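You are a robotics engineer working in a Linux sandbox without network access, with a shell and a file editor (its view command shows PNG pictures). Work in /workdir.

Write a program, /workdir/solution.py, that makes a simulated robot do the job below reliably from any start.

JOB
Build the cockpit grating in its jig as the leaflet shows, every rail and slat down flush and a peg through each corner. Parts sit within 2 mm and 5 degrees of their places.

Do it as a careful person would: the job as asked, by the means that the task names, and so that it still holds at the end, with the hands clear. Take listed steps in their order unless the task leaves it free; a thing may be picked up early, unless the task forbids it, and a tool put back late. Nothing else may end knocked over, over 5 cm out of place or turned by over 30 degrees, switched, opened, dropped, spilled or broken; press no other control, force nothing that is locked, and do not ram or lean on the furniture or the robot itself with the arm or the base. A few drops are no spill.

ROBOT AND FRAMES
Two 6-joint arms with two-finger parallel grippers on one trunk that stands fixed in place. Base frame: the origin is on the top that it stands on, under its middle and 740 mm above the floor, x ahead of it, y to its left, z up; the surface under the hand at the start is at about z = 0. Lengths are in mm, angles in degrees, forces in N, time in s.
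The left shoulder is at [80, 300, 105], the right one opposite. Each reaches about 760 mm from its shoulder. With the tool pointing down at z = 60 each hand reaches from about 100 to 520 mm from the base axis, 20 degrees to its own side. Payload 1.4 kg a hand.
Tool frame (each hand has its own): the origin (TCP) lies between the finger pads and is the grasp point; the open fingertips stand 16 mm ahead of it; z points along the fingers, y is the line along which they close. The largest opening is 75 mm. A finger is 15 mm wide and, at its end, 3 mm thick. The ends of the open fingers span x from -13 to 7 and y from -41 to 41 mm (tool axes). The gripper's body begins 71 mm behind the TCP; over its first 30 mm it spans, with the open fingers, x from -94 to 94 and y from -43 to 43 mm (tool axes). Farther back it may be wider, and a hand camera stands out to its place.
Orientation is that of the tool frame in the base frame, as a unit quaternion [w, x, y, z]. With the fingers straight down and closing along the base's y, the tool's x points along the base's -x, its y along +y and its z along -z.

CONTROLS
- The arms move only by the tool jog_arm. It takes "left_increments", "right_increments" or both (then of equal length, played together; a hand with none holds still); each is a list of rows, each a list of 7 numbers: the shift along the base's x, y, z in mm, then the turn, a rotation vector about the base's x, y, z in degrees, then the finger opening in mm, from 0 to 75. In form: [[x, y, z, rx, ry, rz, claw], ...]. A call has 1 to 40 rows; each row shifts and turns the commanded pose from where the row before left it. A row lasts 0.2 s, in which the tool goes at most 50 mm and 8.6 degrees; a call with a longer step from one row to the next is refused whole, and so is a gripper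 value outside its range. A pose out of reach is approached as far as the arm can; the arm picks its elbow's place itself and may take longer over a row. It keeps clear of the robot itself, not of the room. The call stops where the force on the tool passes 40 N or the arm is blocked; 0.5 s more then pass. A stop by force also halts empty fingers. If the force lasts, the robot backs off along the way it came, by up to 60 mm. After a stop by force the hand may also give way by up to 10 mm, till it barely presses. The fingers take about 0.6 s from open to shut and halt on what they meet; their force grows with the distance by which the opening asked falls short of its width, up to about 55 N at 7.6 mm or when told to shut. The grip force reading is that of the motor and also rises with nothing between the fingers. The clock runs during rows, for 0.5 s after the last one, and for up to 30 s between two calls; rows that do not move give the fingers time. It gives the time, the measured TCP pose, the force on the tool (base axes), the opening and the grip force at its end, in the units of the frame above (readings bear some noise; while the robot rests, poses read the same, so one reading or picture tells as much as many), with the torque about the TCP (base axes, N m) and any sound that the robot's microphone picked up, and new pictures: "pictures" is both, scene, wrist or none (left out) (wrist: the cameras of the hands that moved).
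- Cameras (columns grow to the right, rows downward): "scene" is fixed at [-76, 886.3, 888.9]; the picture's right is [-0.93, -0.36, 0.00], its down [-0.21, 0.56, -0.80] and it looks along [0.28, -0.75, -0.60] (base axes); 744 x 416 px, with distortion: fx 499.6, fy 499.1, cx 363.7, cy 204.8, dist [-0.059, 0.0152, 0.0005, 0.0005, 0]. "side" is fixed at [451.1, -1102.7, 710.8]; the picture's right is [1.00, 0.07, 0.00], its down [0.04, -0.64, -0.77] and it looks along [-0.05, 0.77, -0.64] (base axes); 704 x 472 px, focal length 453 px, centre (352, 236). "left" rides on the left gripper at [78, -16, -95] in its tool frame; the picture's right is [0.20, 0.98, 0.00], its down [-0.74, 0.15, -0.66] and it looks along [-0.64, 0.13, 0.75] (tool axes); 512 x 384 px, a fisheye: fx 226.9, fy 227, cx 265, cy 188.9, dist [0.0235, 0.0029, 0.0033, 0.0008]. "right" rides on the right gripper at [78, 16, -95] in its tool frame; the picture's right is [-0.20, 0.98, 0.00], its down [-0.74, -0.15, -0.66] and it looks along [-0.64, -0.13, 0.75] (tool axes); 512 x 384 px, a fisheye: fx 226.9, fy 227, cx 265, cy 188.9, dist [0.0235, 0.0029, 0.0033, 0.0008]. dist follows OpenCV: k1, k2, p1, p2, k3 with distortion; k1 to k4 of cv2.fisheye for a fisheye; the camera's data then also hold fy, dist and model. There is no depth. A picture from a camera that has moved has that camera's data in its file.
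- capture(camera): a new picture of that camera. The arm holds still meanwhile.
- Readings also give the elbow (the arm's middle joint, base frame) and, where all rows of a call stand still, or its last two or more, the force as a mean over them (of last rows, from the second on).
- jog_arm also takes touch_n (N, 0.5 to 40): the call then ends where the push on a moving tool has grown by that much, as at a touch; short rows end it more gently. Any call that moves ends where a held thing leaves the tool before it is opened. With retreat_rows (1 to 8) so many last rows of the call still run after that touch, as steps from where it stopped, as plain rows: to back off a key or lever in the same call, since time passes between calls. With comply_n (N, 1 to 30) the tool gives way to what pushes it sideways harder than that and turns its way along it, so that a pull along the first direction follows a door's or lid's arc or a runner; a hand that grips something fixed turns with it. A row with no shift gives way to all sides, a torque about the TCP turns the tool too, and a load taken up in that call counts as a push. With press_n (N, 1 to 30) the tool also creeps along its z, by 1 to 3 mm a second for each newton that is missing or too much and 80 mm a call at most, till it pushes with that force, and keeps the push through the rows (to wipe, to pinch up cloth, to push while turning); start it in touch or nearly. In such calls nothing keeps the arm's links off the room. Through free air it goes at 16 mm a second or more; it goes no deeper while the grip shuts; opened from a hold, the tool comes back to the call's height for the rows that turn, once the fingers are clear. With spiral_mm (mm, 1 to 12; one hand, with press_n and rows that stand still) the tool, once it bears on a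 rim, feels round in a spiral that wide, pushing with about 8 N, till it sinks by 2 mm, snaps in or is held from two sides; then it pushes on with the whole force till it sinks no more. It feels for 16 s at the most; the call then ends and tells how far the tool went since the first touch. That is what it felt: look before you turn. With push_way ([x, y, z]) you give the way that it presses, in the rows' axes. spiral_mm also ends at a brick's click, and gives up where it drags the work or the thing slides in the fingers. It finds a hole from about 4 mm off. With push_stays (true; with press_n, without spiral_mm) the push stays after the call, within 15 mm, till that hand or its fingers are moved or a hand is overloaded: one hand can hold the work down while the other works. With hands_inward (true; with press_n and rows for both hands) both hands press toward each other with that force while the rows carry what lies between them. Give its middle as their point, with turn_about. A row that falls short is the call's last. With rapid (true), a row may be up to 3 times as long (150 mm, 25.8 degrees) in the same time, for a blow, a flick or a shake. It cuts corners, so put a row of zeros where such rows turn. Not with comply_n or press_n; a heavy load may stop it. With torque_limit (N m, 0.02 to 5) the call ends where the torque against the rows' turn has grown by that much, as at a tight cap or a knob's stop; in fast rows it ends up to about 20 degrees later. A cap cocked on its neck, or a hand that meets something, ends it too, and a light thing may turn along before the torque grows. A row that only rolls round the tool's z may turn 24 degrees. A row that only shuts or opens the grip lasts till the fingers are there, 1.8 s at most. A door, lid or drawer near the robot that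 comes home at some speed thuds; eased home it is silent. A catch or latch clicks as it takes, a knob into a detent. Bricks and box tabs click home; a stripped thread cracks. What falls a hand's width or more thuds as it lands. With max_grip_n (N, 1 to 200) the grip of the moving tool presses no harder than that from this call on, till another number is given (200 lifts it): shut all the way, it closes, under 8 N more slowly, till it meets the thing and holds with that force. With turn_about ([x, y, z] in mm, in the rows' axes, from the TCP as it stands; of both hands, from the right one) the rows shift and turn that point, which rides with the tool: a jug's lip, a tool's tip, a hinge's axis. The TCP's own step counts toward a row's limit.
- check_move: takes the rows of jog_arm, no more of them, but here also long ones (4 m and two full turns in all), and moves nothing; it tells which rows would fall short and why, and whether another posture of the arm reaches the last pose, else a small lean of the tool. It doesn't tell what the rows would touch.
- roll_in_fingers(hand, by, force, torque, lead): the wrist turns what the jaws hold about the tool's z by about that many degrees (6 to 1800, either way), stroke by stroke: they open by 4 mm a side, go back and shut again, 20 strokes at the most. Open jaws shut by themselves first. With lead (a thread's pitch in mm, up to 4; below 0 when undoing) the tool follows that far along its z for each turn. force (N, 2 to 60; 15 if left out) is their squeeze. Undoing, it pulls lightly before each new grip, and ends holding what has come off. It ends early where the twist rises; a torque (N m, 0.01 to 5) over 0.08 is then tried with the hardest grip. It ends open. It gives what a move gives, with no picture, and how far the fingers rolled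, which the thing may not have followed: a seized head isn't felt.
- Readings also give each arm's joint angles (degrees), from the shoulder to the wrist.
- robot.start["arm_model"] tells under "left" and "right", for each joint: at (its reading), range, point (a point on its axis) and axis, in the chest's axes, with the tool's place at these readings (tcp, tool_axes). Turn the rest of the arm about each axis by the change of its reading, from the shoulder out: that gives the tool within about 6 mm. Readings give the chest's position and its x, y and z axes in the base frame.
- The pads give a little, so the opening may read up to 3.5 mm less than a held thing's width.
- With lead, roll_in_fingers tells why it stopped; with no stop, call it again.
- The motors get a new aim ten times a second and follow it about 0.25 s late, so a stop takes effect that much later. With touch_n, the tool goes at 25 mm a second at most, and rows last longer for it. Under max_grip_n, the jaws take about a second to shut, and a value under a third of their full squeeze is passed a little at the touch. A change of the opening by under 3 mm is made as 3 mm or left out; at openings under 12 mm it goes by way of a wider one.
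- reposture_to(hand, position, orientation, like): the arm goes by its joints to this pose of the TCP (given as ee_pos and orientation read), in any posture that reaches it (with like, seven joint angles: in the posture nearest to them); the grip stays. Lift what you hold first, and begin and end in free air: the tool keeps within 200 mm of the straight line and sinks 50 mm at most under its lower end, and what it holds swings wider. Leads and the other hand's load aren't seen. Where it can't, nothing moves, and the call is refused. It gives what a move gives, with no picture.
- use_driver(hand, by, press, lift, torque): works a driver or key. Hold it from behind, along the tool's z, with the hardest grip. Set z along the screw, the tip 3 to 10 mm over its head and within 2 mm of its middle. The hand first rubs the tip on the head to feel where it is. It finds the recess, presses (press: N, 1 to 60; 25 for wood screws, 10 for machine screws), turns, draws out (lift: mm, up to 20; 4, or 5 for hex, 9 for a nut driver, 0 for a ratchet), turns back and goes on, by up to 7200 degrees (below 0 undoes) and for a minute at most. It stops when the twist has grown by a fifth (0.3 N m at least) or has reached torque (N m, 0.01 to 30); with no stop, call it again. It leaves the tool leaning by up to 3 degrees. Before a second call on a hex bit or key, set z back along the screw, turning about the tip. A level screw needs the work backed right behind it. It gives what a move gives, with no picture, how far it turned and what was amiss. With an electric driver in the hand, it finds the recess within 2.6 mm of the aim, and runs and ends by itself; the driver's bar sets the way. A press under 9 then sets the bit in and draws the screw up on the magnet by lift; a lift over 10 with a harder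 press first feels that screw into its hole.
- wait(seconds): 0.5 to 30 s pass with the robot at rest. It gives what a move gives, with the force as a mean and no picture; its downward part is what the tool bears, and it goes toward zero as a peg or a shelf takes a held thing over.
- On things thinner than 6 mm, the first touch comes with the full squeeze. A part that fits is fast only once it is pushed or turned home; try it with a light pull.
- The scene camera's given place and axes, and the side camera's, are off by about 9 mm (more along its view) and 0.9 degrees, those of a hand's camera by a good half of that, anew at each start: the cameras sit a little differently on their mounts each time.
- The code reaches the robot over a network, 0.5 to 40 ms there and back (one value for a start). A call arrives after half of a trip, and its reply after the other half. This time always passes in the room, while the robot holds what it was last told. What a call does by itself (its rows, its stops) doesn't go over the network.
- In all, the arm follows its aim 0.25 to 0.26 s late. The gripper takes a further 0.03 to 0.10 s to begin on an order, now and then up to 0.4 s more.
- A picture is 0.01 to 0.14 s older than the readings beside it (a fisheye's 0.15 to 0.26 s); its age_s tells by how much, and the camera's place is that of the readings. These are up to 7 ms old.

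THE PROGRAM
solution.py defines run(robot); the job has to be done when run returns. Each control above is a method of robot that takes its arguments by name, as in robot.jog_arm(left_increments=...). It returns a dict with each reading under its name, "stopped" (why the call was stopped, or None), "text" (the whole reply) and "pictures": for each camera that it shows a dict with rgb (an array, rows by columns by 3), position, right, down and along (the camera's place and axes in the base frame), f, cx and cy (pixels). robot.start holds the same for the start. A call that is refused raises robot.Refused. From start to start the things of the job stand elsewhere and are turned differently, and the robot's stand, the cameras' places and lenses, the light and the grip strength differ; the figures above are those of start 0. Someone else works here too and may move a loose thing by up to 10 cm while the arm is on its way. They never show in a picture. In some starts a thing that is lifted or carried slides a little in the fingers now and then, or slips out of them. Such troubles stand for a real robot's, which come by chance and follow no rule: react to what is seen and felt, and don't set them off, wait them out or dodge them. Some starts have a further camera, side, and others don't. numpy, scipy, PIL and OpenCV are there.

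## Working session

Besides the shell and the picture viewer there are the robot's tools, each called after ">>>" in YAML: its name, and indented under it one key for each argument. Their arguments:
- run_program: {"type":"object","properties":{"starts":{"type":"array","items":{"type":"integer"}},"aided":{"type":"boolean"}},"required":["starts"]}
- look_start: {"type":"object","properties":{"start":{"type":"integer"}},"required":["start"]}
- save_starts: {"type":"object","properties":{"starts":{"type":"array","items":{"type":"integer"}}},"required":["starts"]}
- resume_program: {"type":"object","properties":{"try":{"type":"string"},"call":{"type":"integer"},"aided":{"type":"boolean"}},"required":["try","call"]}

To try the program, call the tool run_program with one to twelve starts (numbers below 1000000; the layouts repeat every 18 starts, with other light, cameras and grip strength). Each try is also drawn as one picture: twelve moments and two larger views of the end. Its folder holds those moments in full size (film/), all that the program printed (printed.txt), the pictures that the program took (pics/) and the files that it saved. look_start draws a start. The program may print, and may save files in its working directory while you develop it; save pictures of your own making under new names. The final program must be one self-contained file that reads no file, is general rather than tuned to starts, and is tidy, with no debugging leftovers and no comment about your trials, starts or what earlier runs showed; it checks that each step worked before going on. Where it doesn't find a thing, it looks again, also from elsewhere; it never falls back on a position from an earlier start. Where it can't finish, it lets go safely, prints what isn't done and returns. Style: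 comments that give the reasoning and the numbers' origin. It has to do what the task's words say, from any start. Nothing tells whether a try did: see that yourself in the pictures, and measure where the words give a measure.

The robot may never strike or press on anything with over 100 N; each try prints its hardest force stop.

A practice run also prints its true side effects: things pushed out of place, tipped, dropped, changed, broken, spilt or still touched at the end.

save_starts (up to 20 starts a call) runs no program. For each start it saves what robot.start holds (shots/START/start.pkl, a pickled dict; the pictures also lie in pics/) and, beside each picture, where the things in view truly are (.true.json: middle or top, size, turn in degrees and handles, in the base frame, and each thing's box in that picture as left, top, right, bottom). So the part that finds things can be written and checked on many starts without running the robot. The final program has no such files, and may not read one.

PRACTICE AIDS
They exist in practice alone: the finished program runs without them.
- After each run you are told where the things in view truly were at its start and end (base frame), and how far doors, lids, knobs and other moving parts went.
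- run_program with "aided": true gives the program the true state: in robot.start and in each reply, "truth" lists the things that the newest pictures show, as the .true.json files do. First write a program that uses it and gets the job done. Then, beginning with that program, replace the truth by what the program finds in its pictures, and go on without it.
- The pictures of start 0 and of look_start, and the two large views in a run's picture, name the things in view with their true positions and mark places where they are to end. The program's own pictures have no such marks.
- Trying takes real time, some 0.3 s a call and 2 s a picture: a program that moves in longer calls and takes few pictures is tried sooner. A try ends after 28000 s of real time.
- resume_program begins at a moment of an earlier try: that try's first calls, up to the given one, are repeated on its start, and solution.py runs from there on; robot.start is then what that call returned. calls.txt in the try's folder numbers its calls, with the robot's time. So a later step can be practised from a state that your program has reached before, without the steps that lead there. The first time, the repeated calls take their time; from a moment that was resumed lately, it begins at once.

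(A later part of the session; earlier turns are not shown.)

```bash
cd /workdir && ls -la . src dev && wc -l src/*.py
```

```text
.:
total 104
drwxr-xr-x  8 agent agent  4096 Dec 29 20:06 .
drwxr-xr-x 22 root  root   4096 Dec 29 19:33 ..
drwxr-xr-x  3 agent agent  4096 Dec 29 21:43 dev
drwxr-xr-x  2 agent agent  4096 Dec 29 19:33 pics
drwxr-xr-x 43 agent agent  4096 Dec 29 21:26 runs
drwxr-xr-x 20 agent agent  4096 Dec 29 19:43 shots
-rw-r--r--  1 agent agent 63394 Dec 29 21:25 solution.py
drwxr-xr-x  2 agent agent  4096 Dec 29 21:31 src
drwxr-xr-x  3 agent agent  4096 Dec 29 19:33 start0

dev:
total 2288
drwxr-xr-x 3 agent agent   4096 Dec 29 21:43 .
drwxr-xr-x 8 agent agent   4096 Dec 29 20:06 ..
-rw-r--r-- 1 agent agent 866680 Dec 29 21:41 a.png
-rw-r--r-- 1 agent agent 347927 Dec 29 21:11 b.png
-rw-r--r-- 1 agent agent   7718 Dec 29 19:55 ba4.pkl
-rw-r--r-- 1 agent agent   1375 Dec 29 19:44 base0.py
-rw-r--r-- 1 agent agent  29626 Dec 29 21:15 boot0.pkl
-rw-r--r-- 1 agent agent  29626 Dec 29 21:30 boot_0.pkl
-rw-r--r-- 1 agent agent  29626 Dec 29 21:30 boot_1.pkl
-rw-r--r-- 1 agent agent  29626 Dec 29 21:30 boot_10.pkl
-rw-r--r-- 1 agent agent  29626 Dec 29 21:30 boot_12.pkl
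-rw-r--r-- 1 agent agent  29626 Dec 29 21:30 boot_13.pkl
-rw-r--r-- 1 agent agent  29626 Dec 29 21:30 boot_14.pkl
-rw-r--r-- 1 agent agent  29626 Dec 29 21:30 boot_15.pkl
-rw-r--r-- 1 agent agent  29626 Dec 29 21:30 boot_16.pkl
-rw-r--r-- 1 agent agent  29626 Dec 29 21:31 boot_17.pkl
-rw-r--r-- 1 agent agent  29626 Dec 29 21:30 boot_2.pkl
-rw-r--r-- 1 agent agent  29626 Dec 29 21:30 boot_3.pkl
-rw-r--r-- 1 agent agent  29626 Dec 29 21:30 boot_4.pkl
-rw-r--r-- 1 agent agent  29626 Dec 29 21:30 boot_5.pkl
-rw-r--r-- 1 agent agent  29626 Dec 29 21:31 boot_6.pkl
-rw-r--r-- 1 agent agent  29626 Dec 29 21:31 boot_7.pkl
-rw-r--r-- 1 agent agent  29626 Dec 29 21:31 boot_8.pkl
-rw-r--r-- 1 agent agent  29626 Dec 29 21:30 boot_9.pkl
-rw-r--r-- 1 agent agent    297 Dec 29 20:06 build.py
-rw-r--r-- 1 agent agent   1511 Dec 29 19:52 col.py
-rw-r--r-- 1 agent agent   2965 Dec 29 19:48 kin.py
-rw-r--r-- 1 agent agent 256974 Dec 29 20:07 layouts.png
-rw-r--r-- 1 agent agent   1577 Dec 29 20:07 layouts.py
-rw-r--r-- 1 agent agent    577 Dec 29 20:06 lib.py
-rw-r--r-- 1 agent agent   7249 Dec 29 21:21 mock.py
drwxr-xr-x 2 agent agent   4096 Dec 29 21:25 mockrun
-rw-r--r-- 1 agent agent    628 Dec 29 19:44 mont.py
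-rw-r--r-- 1 agent agent   2067 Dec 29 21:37 plib.py
-rw-r--r-- 1 agent agent   1755 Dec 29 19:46 t1.py
-rw-r--r-- 1 agent agent   1028 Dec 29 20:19 t10.py
-rw-r--r-- 1 agent agent    717 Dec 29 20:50 t11.py
-rw-r--r-- 1 agent agent    649 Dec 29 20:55 t12.py
-rw-r--r-- 1 agent agent    433 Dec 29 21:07 t13.py
-rw-r--r-- 1 agent agent    743 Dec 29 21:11 t14.py
-rw-r--r-- 1 agent agent   2147 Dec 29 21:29 t15.py
-rw-r--r-- 1 agent agent    810 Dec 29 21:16 t16.py
-rw-r--r-- 1 agent agent    696 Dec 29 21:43 t17.py
-rw-r--r-- 1 agent agent    644 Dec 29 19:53 t2.py
-rw-r--r-- 1 agent agent    751 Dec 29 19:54 t3.py
-rw-r--r-- 1 agent agent   3063 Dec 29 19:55 t4.py
-rw-r--r-- 1 agent agent   1640 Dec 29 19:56 t5.py
-rw-r--r-- 1 agent agent    785 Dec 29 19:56 t6.py
-rw-r--r-- 1 agent agent   2422 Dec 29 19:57 t7.py
-rw-r--r-- 1 agent agent    899 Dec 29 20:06 t8.py
-rw-r--r-- 1 agent agent   1179 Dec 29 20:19 t9.py
-rw-r--r-- 1 agent agent    313 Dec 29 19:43 up.py
-rw-r--r-- 1 agent agent   1463 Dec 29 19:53 vis0.py
-rw-r--r-- 1 agent agent  13202 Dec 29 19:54 vis1.py
-rw-r--r-- 1 agent agent   3488 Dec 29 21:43 world_0.pkl
-rw-r--r-- 1 agent agent   3504 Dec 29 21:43 world_1.pkl
-rw-r--r-- 1 agent agent   3512 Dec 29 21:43 world_10.pkl
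-rw-r--r-- 1 agent agent   3512 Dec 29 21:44 world_12.pkl
-rw-r--r-- 1 agent agent   3520 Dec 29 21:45 world_13.pkl
-rw-r--r-- 1 agent agent   3488 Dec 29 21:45 world_14.pkl
-rw-r--r-- 1 agent agent   3520 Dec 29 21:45 world_15.pkl
-rw-r--r-- 1 agent agent   3496 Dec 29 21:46 world_16.pkl
-rw-r--r-- 1 agent agent   3504 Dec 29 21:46 world_17.pkl
-rw-r--r-- 1 agent agent   3496 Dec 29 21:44 world_2.pkl
-rw-r--r-- 1 agent agent   3504 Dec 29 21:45 world_3.pkl
-rw-r--r-- 1 agent agent   3528 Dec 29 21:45 world_4.pkl
-rw-r--r-- 1 agent agent   3504 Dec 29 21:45 world_5.pkl
-rw-r--r-- 1 agent agent   3528 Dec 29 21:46 world_6.pkl
-rw-r--r-- 1 agent agent   3324 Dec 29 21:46 world_7.pkl
-rw-r--r-- 1 agent agent   3496 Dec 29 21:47 world_8.pkl
-rw-r--r-- 1 agent agent   3504 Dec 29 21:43 world_9.pkl
-rw-r--r-- 1 agent agent   1421 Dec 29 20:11 x1.py
-rw-r--r-- 1 agent agent    597 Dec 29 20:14 x2.py
-rw-r--r-- 1 agent agent    727 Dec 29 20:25 x3.py
-rw-r--r-- 1 agent agent    785 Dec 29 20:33 x4.py
-rw-r--r-- 1 agent agent    822 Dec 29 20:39 x5.py
-rw-r--r-- 1 agent agent    778 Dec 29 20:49 x6.py
-rw-r--r-- 1 agent agent    843 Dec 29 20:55 x7.py
-rw-r--r-- 1 agent agent   1207 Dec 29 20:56 x8.py
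-rw-r--r-- 1 agent agent   2049 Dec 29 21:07 x9.py
-rw-r--r-- 1 agent agent  10914 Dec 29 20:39 x_base.py
-rw-r--r-- 1 agent agent   2012 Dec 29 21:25 y1.py

src:
total 88
drwxr-xr-x 2 agent agent  4096 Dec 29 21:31 .
drwxr-xr-x 8 agent agent  4096 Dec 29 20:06 ..
-rw-r--r-- 1 agent agent  9166 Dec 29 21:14 10_frames.py
-rw-r--r-- 1 agent agent 12645 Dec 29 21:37 20_shapes.py
-rw-r--r-- 1 agent agent 18184 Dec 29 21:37 30_vision.py
-rw-r--r-- 1 agent agent  5087 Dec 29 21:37 40_scene.py
-rw-r--r-- 1 agent agent 14309 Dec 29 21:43 45_search.py
-rw-r--r-- 1 agent agent  4786 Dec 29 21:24 50_arm.py
  232 src/10_frames.py
  241 src/20_shapes.py
  330 src/30_vision.py
  114 src/40_scene.py
  270 src/45_search.py
   90 src/50_arm.py
 1277 total
```

```bash
cd /workdir && cat src/00*.py src/10_frames.py src/20_shapes.py
```

```text
"""Build the cockpit grating in its jig.

The leaflet's order is kept: two long rails, two short rails, four corner pegs,
three long bearers, five cross slats.

Lengths are in mm, angles in radians unless multiplied by DEG. A pose is a 4x4
matrix; a twist is (rotation vector, shift) about a stated centre. Most helpers
also take whole stacks of poses, with NaN for what is out of reach.
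"""
import functools
import itertools

import cv2
import numpy as np
from numpy.lib.stride_tricks import sliding_window_view
from scipy.linalg import block_diag
from scipy.ndimage import gaussian_filter1d

DEG = np.pi / 180
HANDS = ("left", "right")


# ---------------------------------------------------------------- frames

def rot_axis(axis, angle):
    i, j = (axis + 1) % 3, (axis + 2) % 3
    R = np.zeros(np.shape(angle) + (3, 3))
    R[..., axis, axis] = 1
    R[..., i, i] = R[..., j, j] = np.cos(angle)
    R[..., j, i] = np.sin(angle)
    R[..., i, j] = -R[..., j, i]
    return R


rot_x, rot_y, rot_z = (functools.partial(rot_axis, axis) for axis in range(3))


def rot_about(vector):
    return cv2.Rodrigues(np.array(vector, float))[0]


def rot_vector(R):
    w = np.array([R[2, 1] - R[1, 2], R[0, 2] - R[2, 0], R[1, 0] - R[0, 1]]) / 2
    s, c = np.linalg.norm(w), (np.trace(R) - 1) / 2
    if s < 1e-4:
        return w if c > 0 else cv2.Rodrigues(np.ascontiguousarray(R))[0].ravel()
    return w * np.arctan2(s, c) / s


def pose(R=np.eye(3), p=(0, 0, 0)):
    T = np.zeros(np.broadcast_shapes(R.shape[:-2], np.shape(p)[:-1]) + (4, 4))
    T[..., :3, :3], T[..., :3, 3], T[..., 3, 3] = R, p, 1
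    return T


def shift(x=0.0, y=0.0, z=0.0):
    return pose(p=np.stack(np.broadcast_arrays(x, y, z), -1))


def inverse(T):
    R = np.swapaxes(T[..., :3, :3], -1, -2)
    return pose(R, -(R @ T[..., :3, 3:])[..., 0])


def apply(T, points):
    turned = points @ np.swapaxes(T[..., :3, :3], -1, -2)
    return turned + (T[..., :3, 3] if np.ndim(points) == 1 else T[..., None, :3, 3])


def unit(v):
    return v / (np.linalg.norm(v, axis=-1, keepdims=True) + 1e-12)


def heading(T):
    return np.arctan2(T[1, 0], T[0, 0])


def motion(twist, centre):
    """The rigid motion that a twist about this centre stands for."""
    R = rot_about(twist[:3])
    return pose(R, centre - R @ centre + twist[3:])


def twist_between(T0, T1, centre):
    E = T1 @ inverse(T0)
    return np.r_[rot_vector(E[:3, :3]), apply(E, centre) - centre]


def blend(T0, T1, share):
    """A pose on the straight way from T0 to T1."""
    return motion(twist_between(T0, T1, T0[:3, 3]) * share, T0[:3, 3]) @ T0


def spread(turn, move):
    """Six standard deviations of a twist from degrees and millimetres."""
    return np.r_[np.broadcast_to(turn, 3) * DEG, np.broadcast_to(move, 3)]


# ---------------------------------------------------------------- the arms' build
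# Link sizes are those of robot.start["arm_model"]. Joints here are: base turn,
# shoulder, elbow, wrist pitch, wrist lean, roll; all zero with the upper arm
# upright and the tool pointing down.

DOWN = np.diag([-1.0, 1.0, -1.0])
ARM_BASE = {"left": np.array([60.0, 300, 105]), "right": np.array([60.0, -300, 105])}
READ_SIGN = {"left": np.array([-1, 1, 1, 1, 1, 1]), "right": np.array([1, 1, 1, 1, -1, -1])}
SHOULDER, UPPER_ARM, FOREARM, WRIST = 20.0, 264.0, (245.0, 60.0), 74.05
TOOL = pose(DOWN, (-44.0, 0, -166.25))
# The elbow is straight at -76 degrees; close to that the arm's joints no longer follow from the tool's pose.
JOINT_MIN = np.array([-148, -88, -63, -178, -88, -118]) * DEG
JOINT_MAX = np.array([148, 118, 85, -2, 88, 118]) * DEG


def links(hand, q):
    """The frames of the six links and of the tool."""
    q = np.moveaxis(q, -1, 0)
    steps = (pose(rot_z(q[0]), ARM_BASE[hand]), pose(rot_y(q[1]), (SHOULDER, 0, 0)),
             pose(rot_y(q[2]), (0, 0, UPPER_ARM)), pose(rot_y(q[3]), (FOREARM[0], 0, FOREARM[1])),
             pose(rot_x(q[4]), (0, 0, -WRIST)), pose(rot_z(q[5])), TOOL)
    return list(itertools.accumulate(steps, np.matmul))


def forward(hand, q):
    return links(hand, q)[-1]


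def solve_joints(hand, T):
    """Joint angles for a tool pose, with the elbow up."""
    flange = T @ inverse(TOOL)
    wx, wy, wz = np.moveaxis(flange[..., :3, 3] - ARM_BASE[hand], -1, 0)
    turn = np.arctan2(wy, wx)
    M = rot_z(-turn) @ flange[..., :3, :3]
    pitch = np.arctan2(M[..., 0, 2], M[..., 2, 2])
    x = np.hypot(wx, wy) - SHOULDER + WRIST * np.sin(pitch)
    z = wz + WRIST * np.cos(pitch)
    fore = np.hypot(*FOREARM)
    c = (x * x + z * z - UPPER_ARM ** 2 - fore ** 2) / (2 * UPPER_ARM * fore)
    bend = np.arccos(np.where(np.abs(c) < 1, c, np.nan))
    shoulder = np.arctan2(x, z) - np.arctan2(fore * np.sin(bend), UPPER_ARM + fore * c)
    elbow = bend - np.arctan2(*FOREARM)
    return np.stack([turn, shoulder, elbow, pitch - shoulder - elbow,
                     -np.arcsin(np.clip(M[..., 1, 2], -1, 1)), np.arctan2(M[..., 1, 0], M[..., 1, 1])], -1)


def joint_room(q):
    """How far the joint nearest to a limit is from it."""
    return np.nan_to_num(np.minimum(q - JOINT_MIN, JOINT_MAX - q).min(-1), nan=-1.0)


def read_pose(reply, hand):
    w, *v = unit(np.array(reply[hand + "_orientation"], float))
    return pose(rot_about(unit(np.array(v)) * 2 * np.arctan2(np.linalg.norm(v), w)),
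                reply[hand + "_ee_pos"])


def read_joints(reply, hand):
    """Joint readings are rounded to 0.1 degree, so they are refined by the finer position reading."""
    q = (np.delete(reply[hand + "_joint angles"], 2) - [0, 0, 90, 90, 90, 0]) * READ_SIGN[hand] * DEG
    T = forward(hand, q)
    J = np.array([twist_between(T, forward(hand, q + 1e-4 * e), T[:3, 3]) for e in np.eye(6)]).T / 1e-4
    weight = 1 / spread(0.06, 0.1) ** 2
    miss = twist_between(T, read_pose(reply, hand), T[:3, 3])
    return q + np.linalg.solve((J.T * weight) @ J + np.eye(6) / (0.04 * DEG) ** 2, J.T @ (weight * miss))


def nominal_mount(hand):
    """The hand camera in the tool frame, as the task gives it."""
    s = 1 if hand == "right" else -1
    u, _, v = np.linalg.svd([[-0.203 * s, -0.738, -0.643], [0.979, -0.153 * s, -0.133 * s], [0, -0.657, 0.754]])
    return pose(u @ v, (78, 16 * s, -94.4))


class Calibration:
    """Where an arm's tool and camera truly are, given its joint readings.

    The unknowns are joint offsets, the base's tilt and shift, the camera's mount,
    the joints' sag under gravity and their backlash. They differ at each start
    and are learnt from the pictures; SPREAD is how far they may be from zero.
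    """
    OFFSET, TILT, SHIFT, MOUNT, SAG, BACKLASH = (slice(0, 6), slice(6, 8), slice(8, 11), slice(11, 17),
                                                 slice(17, 21), slice(21, 27))
    SPREAD = np.r_[np.array([1.5, 1.5, 1.5, 3, 2, 2]) * DEG, [0.7 * DEG] * 2, [12] * 3, spread(0.6, 6),
                   np.array([0.05, 0.1, 0.8, 0.8]) * DEG, [0.12 * DEG] * 6]
    # Rough masses (kg) and centres of the links after the base, and each one's joint axis.
    MASSES = ((1.5, (0, 0, 130), 1), (1.0, (122, 0, 54), 1), (0.5, (0, 0, -57), 1), (1.1, (0, 0, -55), 0))
    MEAN_TORQUE = np.array([8.0, 5.0, 0, 0])

    def __init__(self, hand):
        self.hand = hand
        self.values = np.zeros(len(self.SPREAD))
        self.nominal = nominal_mount(hand)

    def gravity_torque(self, q):
        frames = links(self.hand, q)[1:5]
        torque, mass, moment = [], 0, 0
        for T, (m, centre, axis) in zip(frames[::-1], self.MASSES[::-1]):
            mass, moment = mass + m, moment + m * apply(T, centre)
            lever = moment - mass * T[..., :3, 3]
            torque.insert(0, 9.81e-3 * (lever[..., 0] * T[..., 1, axis] - lever[..., 1] * T[..., 0, axis]))
        return np.stack(torque, -1) - self.MEAN_TORQUE

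    def base(self, v):
        return motion(np.r_[v[self.TILT], 0, v[self.SHIFT]], ARM_BASE[self.hand])

    def joint_error(self, q, way, v):
        error = np.zeros(np.shape(q)) + v[self.OFFSET] + v[self.BACKLASH] * way
        error[..., 1:5] += v[self.SAG] * self.gravity_torque(q)
        return error

    def tool(self, q, way=0.0, values=None):
        """`way` is the sense, -1 to 1, in which each joint moved last."""
        v = self.values if values is None else values
        return self.base(v) @ forward(self.hand, q + self.joint_error(q, way, v))

    def mount(self, values=None):
        v = self.values if values is None else values
        return motion(v[self.MOUNT], self.nominal[:3, 3]) @ self.nominal

    def camera(self, q, way, values=None):
        return self.tool(q, way, values) @ self.mount(values)

    def camera_slopes(self, q, way):
        """How the camera's twist changes with each unknown."""
        T = self.camera(q, way)
        steps = self.SPREAD * 1e-3
        return np.array([twist_between(T, self.camera(q, way, self.values + step), T[:3, 3])
                         for step in np.diag(steps)]).T / steps

    def joints(self, T, way=0.0):
        """The readings at which the tool truly is at T."""
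        q = solve_joints(self.hand, inverse(self.base(self.values)) @ T)
        return q - self.joint_error(q, way, self.values)
# ---------------------------------------------------------------- the things' shapes
# The parts' outer sizes are the kit's; notches, holes and the jig were measured in
# close pictures. A bar lies along its x with its underside at z = 0.

LONG_RAIL, SHORT_RAIL, PEG, BEARER, SLAT = "long rail", "short rail", "corner peg", "long bearer", "cross slat"
JIG, RACK, LEAFLET = "jig", "peg rack", "leaflet"
BARS = (LONG_RAIL, SHORT_RAIL, BEARER, SLAT)
PITCH = 42.0
BOARD_TOP, STOP_TOP, BAR_HEIGHT = 12.2, 18.6, 20.0
PEG_RADIUS, PEG_LENGTH = 5.85, 34.0
BEVEL = 0.7
RACK_HOLES, RACK_FLOOR = (-67.5, -22.5, 22.5, 67.5), 6.0
LEAFLET_LEAN = pose(rot_y(30 * DEG))
KIT = {LONG_RAIL: 2, SHORT_RAIL: 2, PEG: 4, BEARER: 3, SLAT: 5, RACK: 1, LEAFLET: 1}

BENCH, TEAK, BOARD, RED, PALE, STEEL, PAPER = range(7)
# Each material's colour on a face that looks up, and the shade of that face, of the
# four upright ones and of a bore's wall.
TOP_COLOURS = np.array([[105, 120, 145], [152, 104, 74], [182, 156, 124], [156, 100, 92], [200, 178, 145],
                        [95, 90, 85], [175, 172, 168]], float)
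SHADES = np.array([1, 0.47, 0.47, 0.47, 0.47, 0.33])
PALETTE = (TOP_COLOURS[:, None] * SHADES[:, None]).reshape(-1, 3)


class Blocks:
    """A shape made of boxes (x0, x1, y0, y1, z0, z1, material), with bores and screw heads."""

    def __init__(self, boxes, bores=(), screws=()):
        boxes = np.array(boxes, float)
        self.los = np.minimum(boxes[:, 0:6:2], boxes[:, 1:6:2])
        self.his = np.maximum(boxes[:, 0:6:2], boxes[:, 1:6:2])
        self.lo, self.hi = self.los.min(0), self.his.max(0)
        self.materials = boxes[:, 6].astype(int)
        self.bores, self.screws = bores, screws
        rows = list(self.straight_edges())
        for x, y, radius, _, top in (*bores, *screws):
            for a in np.linspace(0, 2 * np.pi, 14 if radius > 5 else 6, endpoint=False):
                out = np.array([np.cos(a), np.sin(a), 0])
                rows.append(np.r_[[x, y, top] + radius * out, -out[1], out[0], 0, 0, 0, 1, 0, 0, 0, 1])
        rows = np.array(rows)
        self.points, self.tangents, self.faces = rows[:, :3], rows[:, 3:6], rows[:, 6:12].reshape(-1, 2, 3)
        self.convex = rows[:, 12] > 0

    def straight_edges(self):
        """Points on the union's edges: where one or three of four neighbouring cells are solid."""
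        grid = [np.unique(np.r_[self.los[:, a], self.his[:, a]].round(4)) for a in range(3)]
        cells = np.stack(np.meshgrid(*[(g[1:] + g[:-1]) / 2 for g in grid], indexing="ij"), -1)[..., None, :]
        solid = np.pad(((cells > self.los) & (cells < self.his)).all(-1).any(-1), 1)
        e = np.eye(3)
        for a, b, c in ((0, 1, 2), (1, 2, 0), (2, 0, 1)):
            for j, k in itertools.product(range(len(grid[b])), range(len(grid[c]))):
                around = solid.transpose(a, b, c)[1:-1, j:j + 2, k:k + 2].reshape(-1, 4)
                count = around.sum(1)
                code = np.where(count == 1, around.argmax(1), np.where(count == 3, 4 + around.argmin(1), -1))
                cuts = np.r_[0, np.flatnonzero(np.diff(code)) + 1, len(code)]
                for first, last in zip(cuts, cuts[1:]):
                    if code[first] < 0:
                        continue
                    convex, corner = code[first] < 4, code[first] % 4
                    normals = np.r_[e[b] * (1 - corner // 2 * 2), e[c] * (1 - corner % 2 * 2)] * (1 if convex else -1)
                    start, length = grid[a][first], grid[a][last] - grid[a][first]
                    n, clear = max(1, round(length / (6 if length > 100 else 3.5))), min(1.2, length / 4)
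                    for u in start + clear + (np.arange(n) + 0.5) * (length - 2 * clear) / n:
                        yield np.r_[e[a] * u + e[b] * grid[b][j] + e[c] * grid[c][k], e[a], normals, convex]

    def edges(self, eye):
        """Edge points that face the eye, their tangents, and how far the bevel sets their outline back."""
        sight = unit(eye - self.points)
        facing = np.einsum("nfi,ni->nf", self.faces, sight)
        seen = np.where(self.convex, (facing > 0).any(1), (facing > 0).all(1))
        across = unit(np.cross(sight, self.tangents))
        reach = np.einsum("nfi,ni->nf", self.faces, across)
        outline = self.convex & (reach.prod(1) > 0)
        setback = -BEVEL * (outline * np.sign(reach[:, 0]) * np.abs(reach).min(1))[:, None] * across
        return self.points[seen], self.tangents[seen], setback[seen]

    def cast(self, eye, rays):
        """The rays that hit: their index, distance, the face's normal and its material."""
        slope = 1 / np.where(np.abs(rays) < 1e-9, 1e-9, rays)
        a, b = (self.lo - eye) * slope, (self.hi - eye) * slope
        hit = np.flatnonzero(np.maximum(np.minimum(a, b).max(1), 0) < np.maximum(a, b).min(1))
        a, b = (self.los - eye) * slope[hit, None], (self.his - eye) * slope[hit, None]
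        near = np.minimum(a, b)
        depth = near.max(2)
        depth[(depth > np.maximum(a, b).min(2)) | (depth < 0)] = np.inf
        row = np.flatnonzero(np.isfinite(depth).any(1))
        box = depth[row].argmin(1)
        hit, depth, axis = hit[row], depth[row, box], near[row, box].argmax(1)
        rays, material = rays[hit], self.materials[box]
        normal = -np.eye(3)[axis] * np.sign(rays)
        at, keep = eye + rays * depth[:, None], np.ones(len(hit), bool)
        for x, y, radius, bottom, top in self.bores:
            inside = (axis == 2) & (np.hypot(at[:, 0] - x, at[:, 1] - y) < radius)
            normal[inside] = 0
            out = at[inside] + rays[inside] * (top - bottom) / np.abs(rays[inside, 2:])
            keep[inside] = np.hypot(out[:, 0] - x, out[:, 1] - y) > radius
        for x, y, radius, _, _ in self.screws:
            material[(axis == 2) & (np.hypot(at[:, 0] - x, at[:, 1] - y) < radius)] = STEEL
        return hit[keep], depth[keep], normal[keep], material[keep]

    def distance(self, points):
        """Signed distance of points from the shape."""
        out = np.maximum(self.los - points[:, None], points[:, None] - self.his)
        return (np.linalg.norm(np.maximum(out, 0), axis=2) + np.minimum(out.max(2), 0)).min(1)

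    def skin(self):
        """Points that stand for the shape in tests for room."""
        return self.points[self.convex][::3]


class Dowel:
    """A peg, along z from its foot."""
    lo = np.array([-PEG_RADIUS, -PEG_RADIUS, 0])
    hi = np.array([PEG_RADIUS, PEG_RADIUS, PEG_LENGTH])

    @staticmethod
    def ring(angles):
        return np.stack([np.cos(angles), np.sin(angles), 0 * angles], 1)

    def edges(self, eye):
        toward = np.arctan2(eye[1], eye[0])
        half = np.arccos(min(1, PEG_RADIUS / (np.hypot(eye[0], eye[1]) + 1e-6)))
        angles = np.arange(16) * np.pi / 8
        out, along = self.ring(toward + angles), self.ring(toward + angles + np.pi / 2)
        points, tangents, setback = [], [], []
        for z, sense in ((0, -1), (PEG_LENGTH, 1)):
            rim = out * PEG_RADIUS + [0, 0, z]
            across = unit(np.cross(eye - rim, along))
            a, b = (across * out).sum(1), across[:, 2] * sense
            seen = (np.cos(angles) > np.cos(half)) | ((eye[2] - z) * sense > 0)
            points.append(rim[seen])
            tangents.append(along[seen])
            setback.append((-BEVEL * ((a * b > 0) * np.sign(a) * np.minimum(abs(a), abs(b)))[:, None] * across)[seen])
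        heights = np.outer(np.arange(2, PEG_LENGTH - 1, 2.0), [0, 0, 1])
        for side in self.ring(toward + np.array([-half, half])):
            points.append(side * PEG_RADIUS + heights)
            tangents.append(0 * heights + [0, 0, 1])
            setback.append(0 * heights)
        return np.concatenate(points), np.concatenate(tangents), np.concatenate(setback)

    def cast(self, eye, rays):
        a, b = rays[:, 0] ** 2 + rays[:, 1] ** 2 + 1e-12, rays[:, :2] @ eye[:2]
        root = b * b - a * (eye[:2] @ eye[:2] - PEG_RADIUS ** 2)
        hit = np.flatnonzero(root > 0)
        rays, a, b, root = rays[hit], a[hit], b[hit], np.sqrt(root[hit])
        rise = np.where(np.abs(rays[:, 2]) < 1e-9, 1e-9, rays[:, 2])
        caps = np.sort([-eye[2] / rise, (PEG_LENGTH - eye[2]) / rise], axis=0)
        wall = (-b - root) / a
        depth = np.maximum(caps[0], wall)
        keep = (depth < np.minimum(caps[1], (root - b) / a)) & (depth > 0)
        normal = np.where((caps[0] > wall)[:, None], np.outer(-np.sign(rise), [0, 0, 1]),
                          (eye + rays * depth[:, None]) * [1, 1, 0] / PEG_RADIUS)
        return hit[keep], depth[keep], normal[keep], np.full(keep.sum(), PALE)

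    def distance(self, points):
        out = np.stack([np.hypot(points[:, 0], points[:, 1]) - PEG_RADIUS,
                        np.abs(points[:, 2] - PEG_LENGTH / 2) - PEG_LENGTH / 2], 1)
        return np.linalg.norm(np.maximum(out, 0), axis=1) + np.minimum(out.max(1), 0)

    def skin(self):
        ring = self.ring(np.arange(8) * np.pi / 4) * PEG_RADIUS
        return np.concatenate([ring + [0, 0, z] for z in np.linspace(0, PEG_LENGTH, 5)])


def teeth(half_length, notches):
    """The spans of wood that notches 20.5 mm wide leave standing along a bar."""
    ends = [-half_length, *(PITCH * (k - (notches - 1) / 2) + s * 10.25 for k in range(notches) for s in (-1, 1)),
            half_length]
    return list(zip(ends[::2], ends[1::2]))


def make_shapes():
    corners = list(itertools.product((-1, 1), repeat=2))
    jig = [(-162.2, 162.2, -120.2, 120.2, 0, BOARD_TOP, BOARD)]
    for a, b in corners:
        for x0, x1, y0, y1 in ((148.4, 160, 58, 118.4), (99.9, 148.4, 106.6, 118.4), (99.9, 113.9, 59.55, 73.5)):
            jig.append((a * x0, a * x1, b * y0, b * y1, BOARD_TOP, STOP_TOP, RED))
    # Both kinds of rail have their pockets on their +y side.
    return {
        JIG: Blocks(jig, screws=[(a * 42, b * 63, 3.55, BOARD_TOP, BOARD_TOP) for a, b in corners]),
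        LONG_RAIL: Blocks([(-148, 148, -16, 16, 0, 10, TEAK), (-115.75, 115.75, -16, 3.8, 10, 20, TEAK)]
                          + [(a, b, 3.8, 16, 10, 20, TEAK) for a, b in teeth(115.75, 5)],
                          bores=[(x, 0, 6.0, 0, 10) for x in (-132, 132)]),
        SHORT_RAIL: Blocks([(-73.8, 73.8, -16, 16, 0, 10, TEAK), (-106, 106, -16, 3.8, 10, 20, TEAK)]
                           + [(a, b, 3.8, 16, 10, 20, TEAK) for a, b in teeth(106, 3)],
                           bores=[(x, 0, 6.0, 10, 20) for x in (-90, 90)]),
        BEARER: Blocks([(-115.75, 115.75, -10, 10, 0, 10, TEAK)]
                       + [(a, b, -10, 10, 10, 20, TEAK) for a, b in teeth(128, 5)]),
        SLAT: Blocks([(-86, 86, -10, 10, 10, 20, TEAK)] + [(a, b, -10, 10, 0, 10, TEAK) for a, b in teeth(73.8, 3)]),
        PEG: Dowel(),
        RACK: Blocks([(-100, 100, -15, 15, 0, 20, PALE)], bores=[(x, 0, 6.5, 0, 20) for x in RACK_HOLES]),
        LEAFLET: Blocks([(0, 2, -210, 210, 0, 297, PAPER)]),
    }


SHAPES = make_shapes()

# A finger's cross-sections in the tool frame, from tip to root: z, x from, x to, thickness.
FINGER = np.array([[19.5, 2, 6, 2.4], [12, -7, 7, 4], [0, -19, 7, 7], [-20, -39, 7, 14], [-40, -65, 7, 25],
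                   [-56, -100, 7, 31]])
# The point of a fingertip that a picture shows as its apex; y counts outward from the pad.
FINGER_APEX = np.array([4.0, 1.2, 19.0])


class Thing:
    """Something on the bench, with the pose it is believed to have."""

    def __init__(self, kind, T):
        self.kind, self.shape, self.T = kind, SHAPES[kind], T
        self.middle = (self.shape.lo + self.shape.hi) / 2
        self.radius = np.linalg.norm(self.shape.hi - self.middle)
        self.seat = None

    @property
    def centre(self):
        return apply(self.T, self.middle)

    @property
    def corners(self):
        return apply(self.T, box_corners(self.shape.lo, self.shape.hi))

    def distance(self, points):
        return self.shape.distance(apply(inverse(self.T), points))


def box_corners(lo, hi):
    return np.array(list(itertools.product(*zip(lo, hi))))


def resting_poses(kind):
    """The ways in which a thing can lie on level ground with its middle over the origin, upright first."""
    shape = SHAPES[kind]
    if kind == PEG:
        turns = [np.eye(3), rot_y(np.pi / 2)]
    elif kind in BARS:
        ends = (0, np.pi) if kind in (LONG_RAIL, SHORT_RAIL) else (0,)
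        turns = [rot_z(end) @ rot_x(k * np.pi / 2) for k in range(4) for end in ends]
    else:
        turns = [np.eye(3)]
    boxes = [box_corners(shape.lo, shape.hi) @ R.T for R in turns]
    return [pose(R, -np.r_[box.mean(0)[:2], box[:, 2].min()]) for R, box in zip(turns, boxes)]cat: 'src/00*.py': No such file or directory
```

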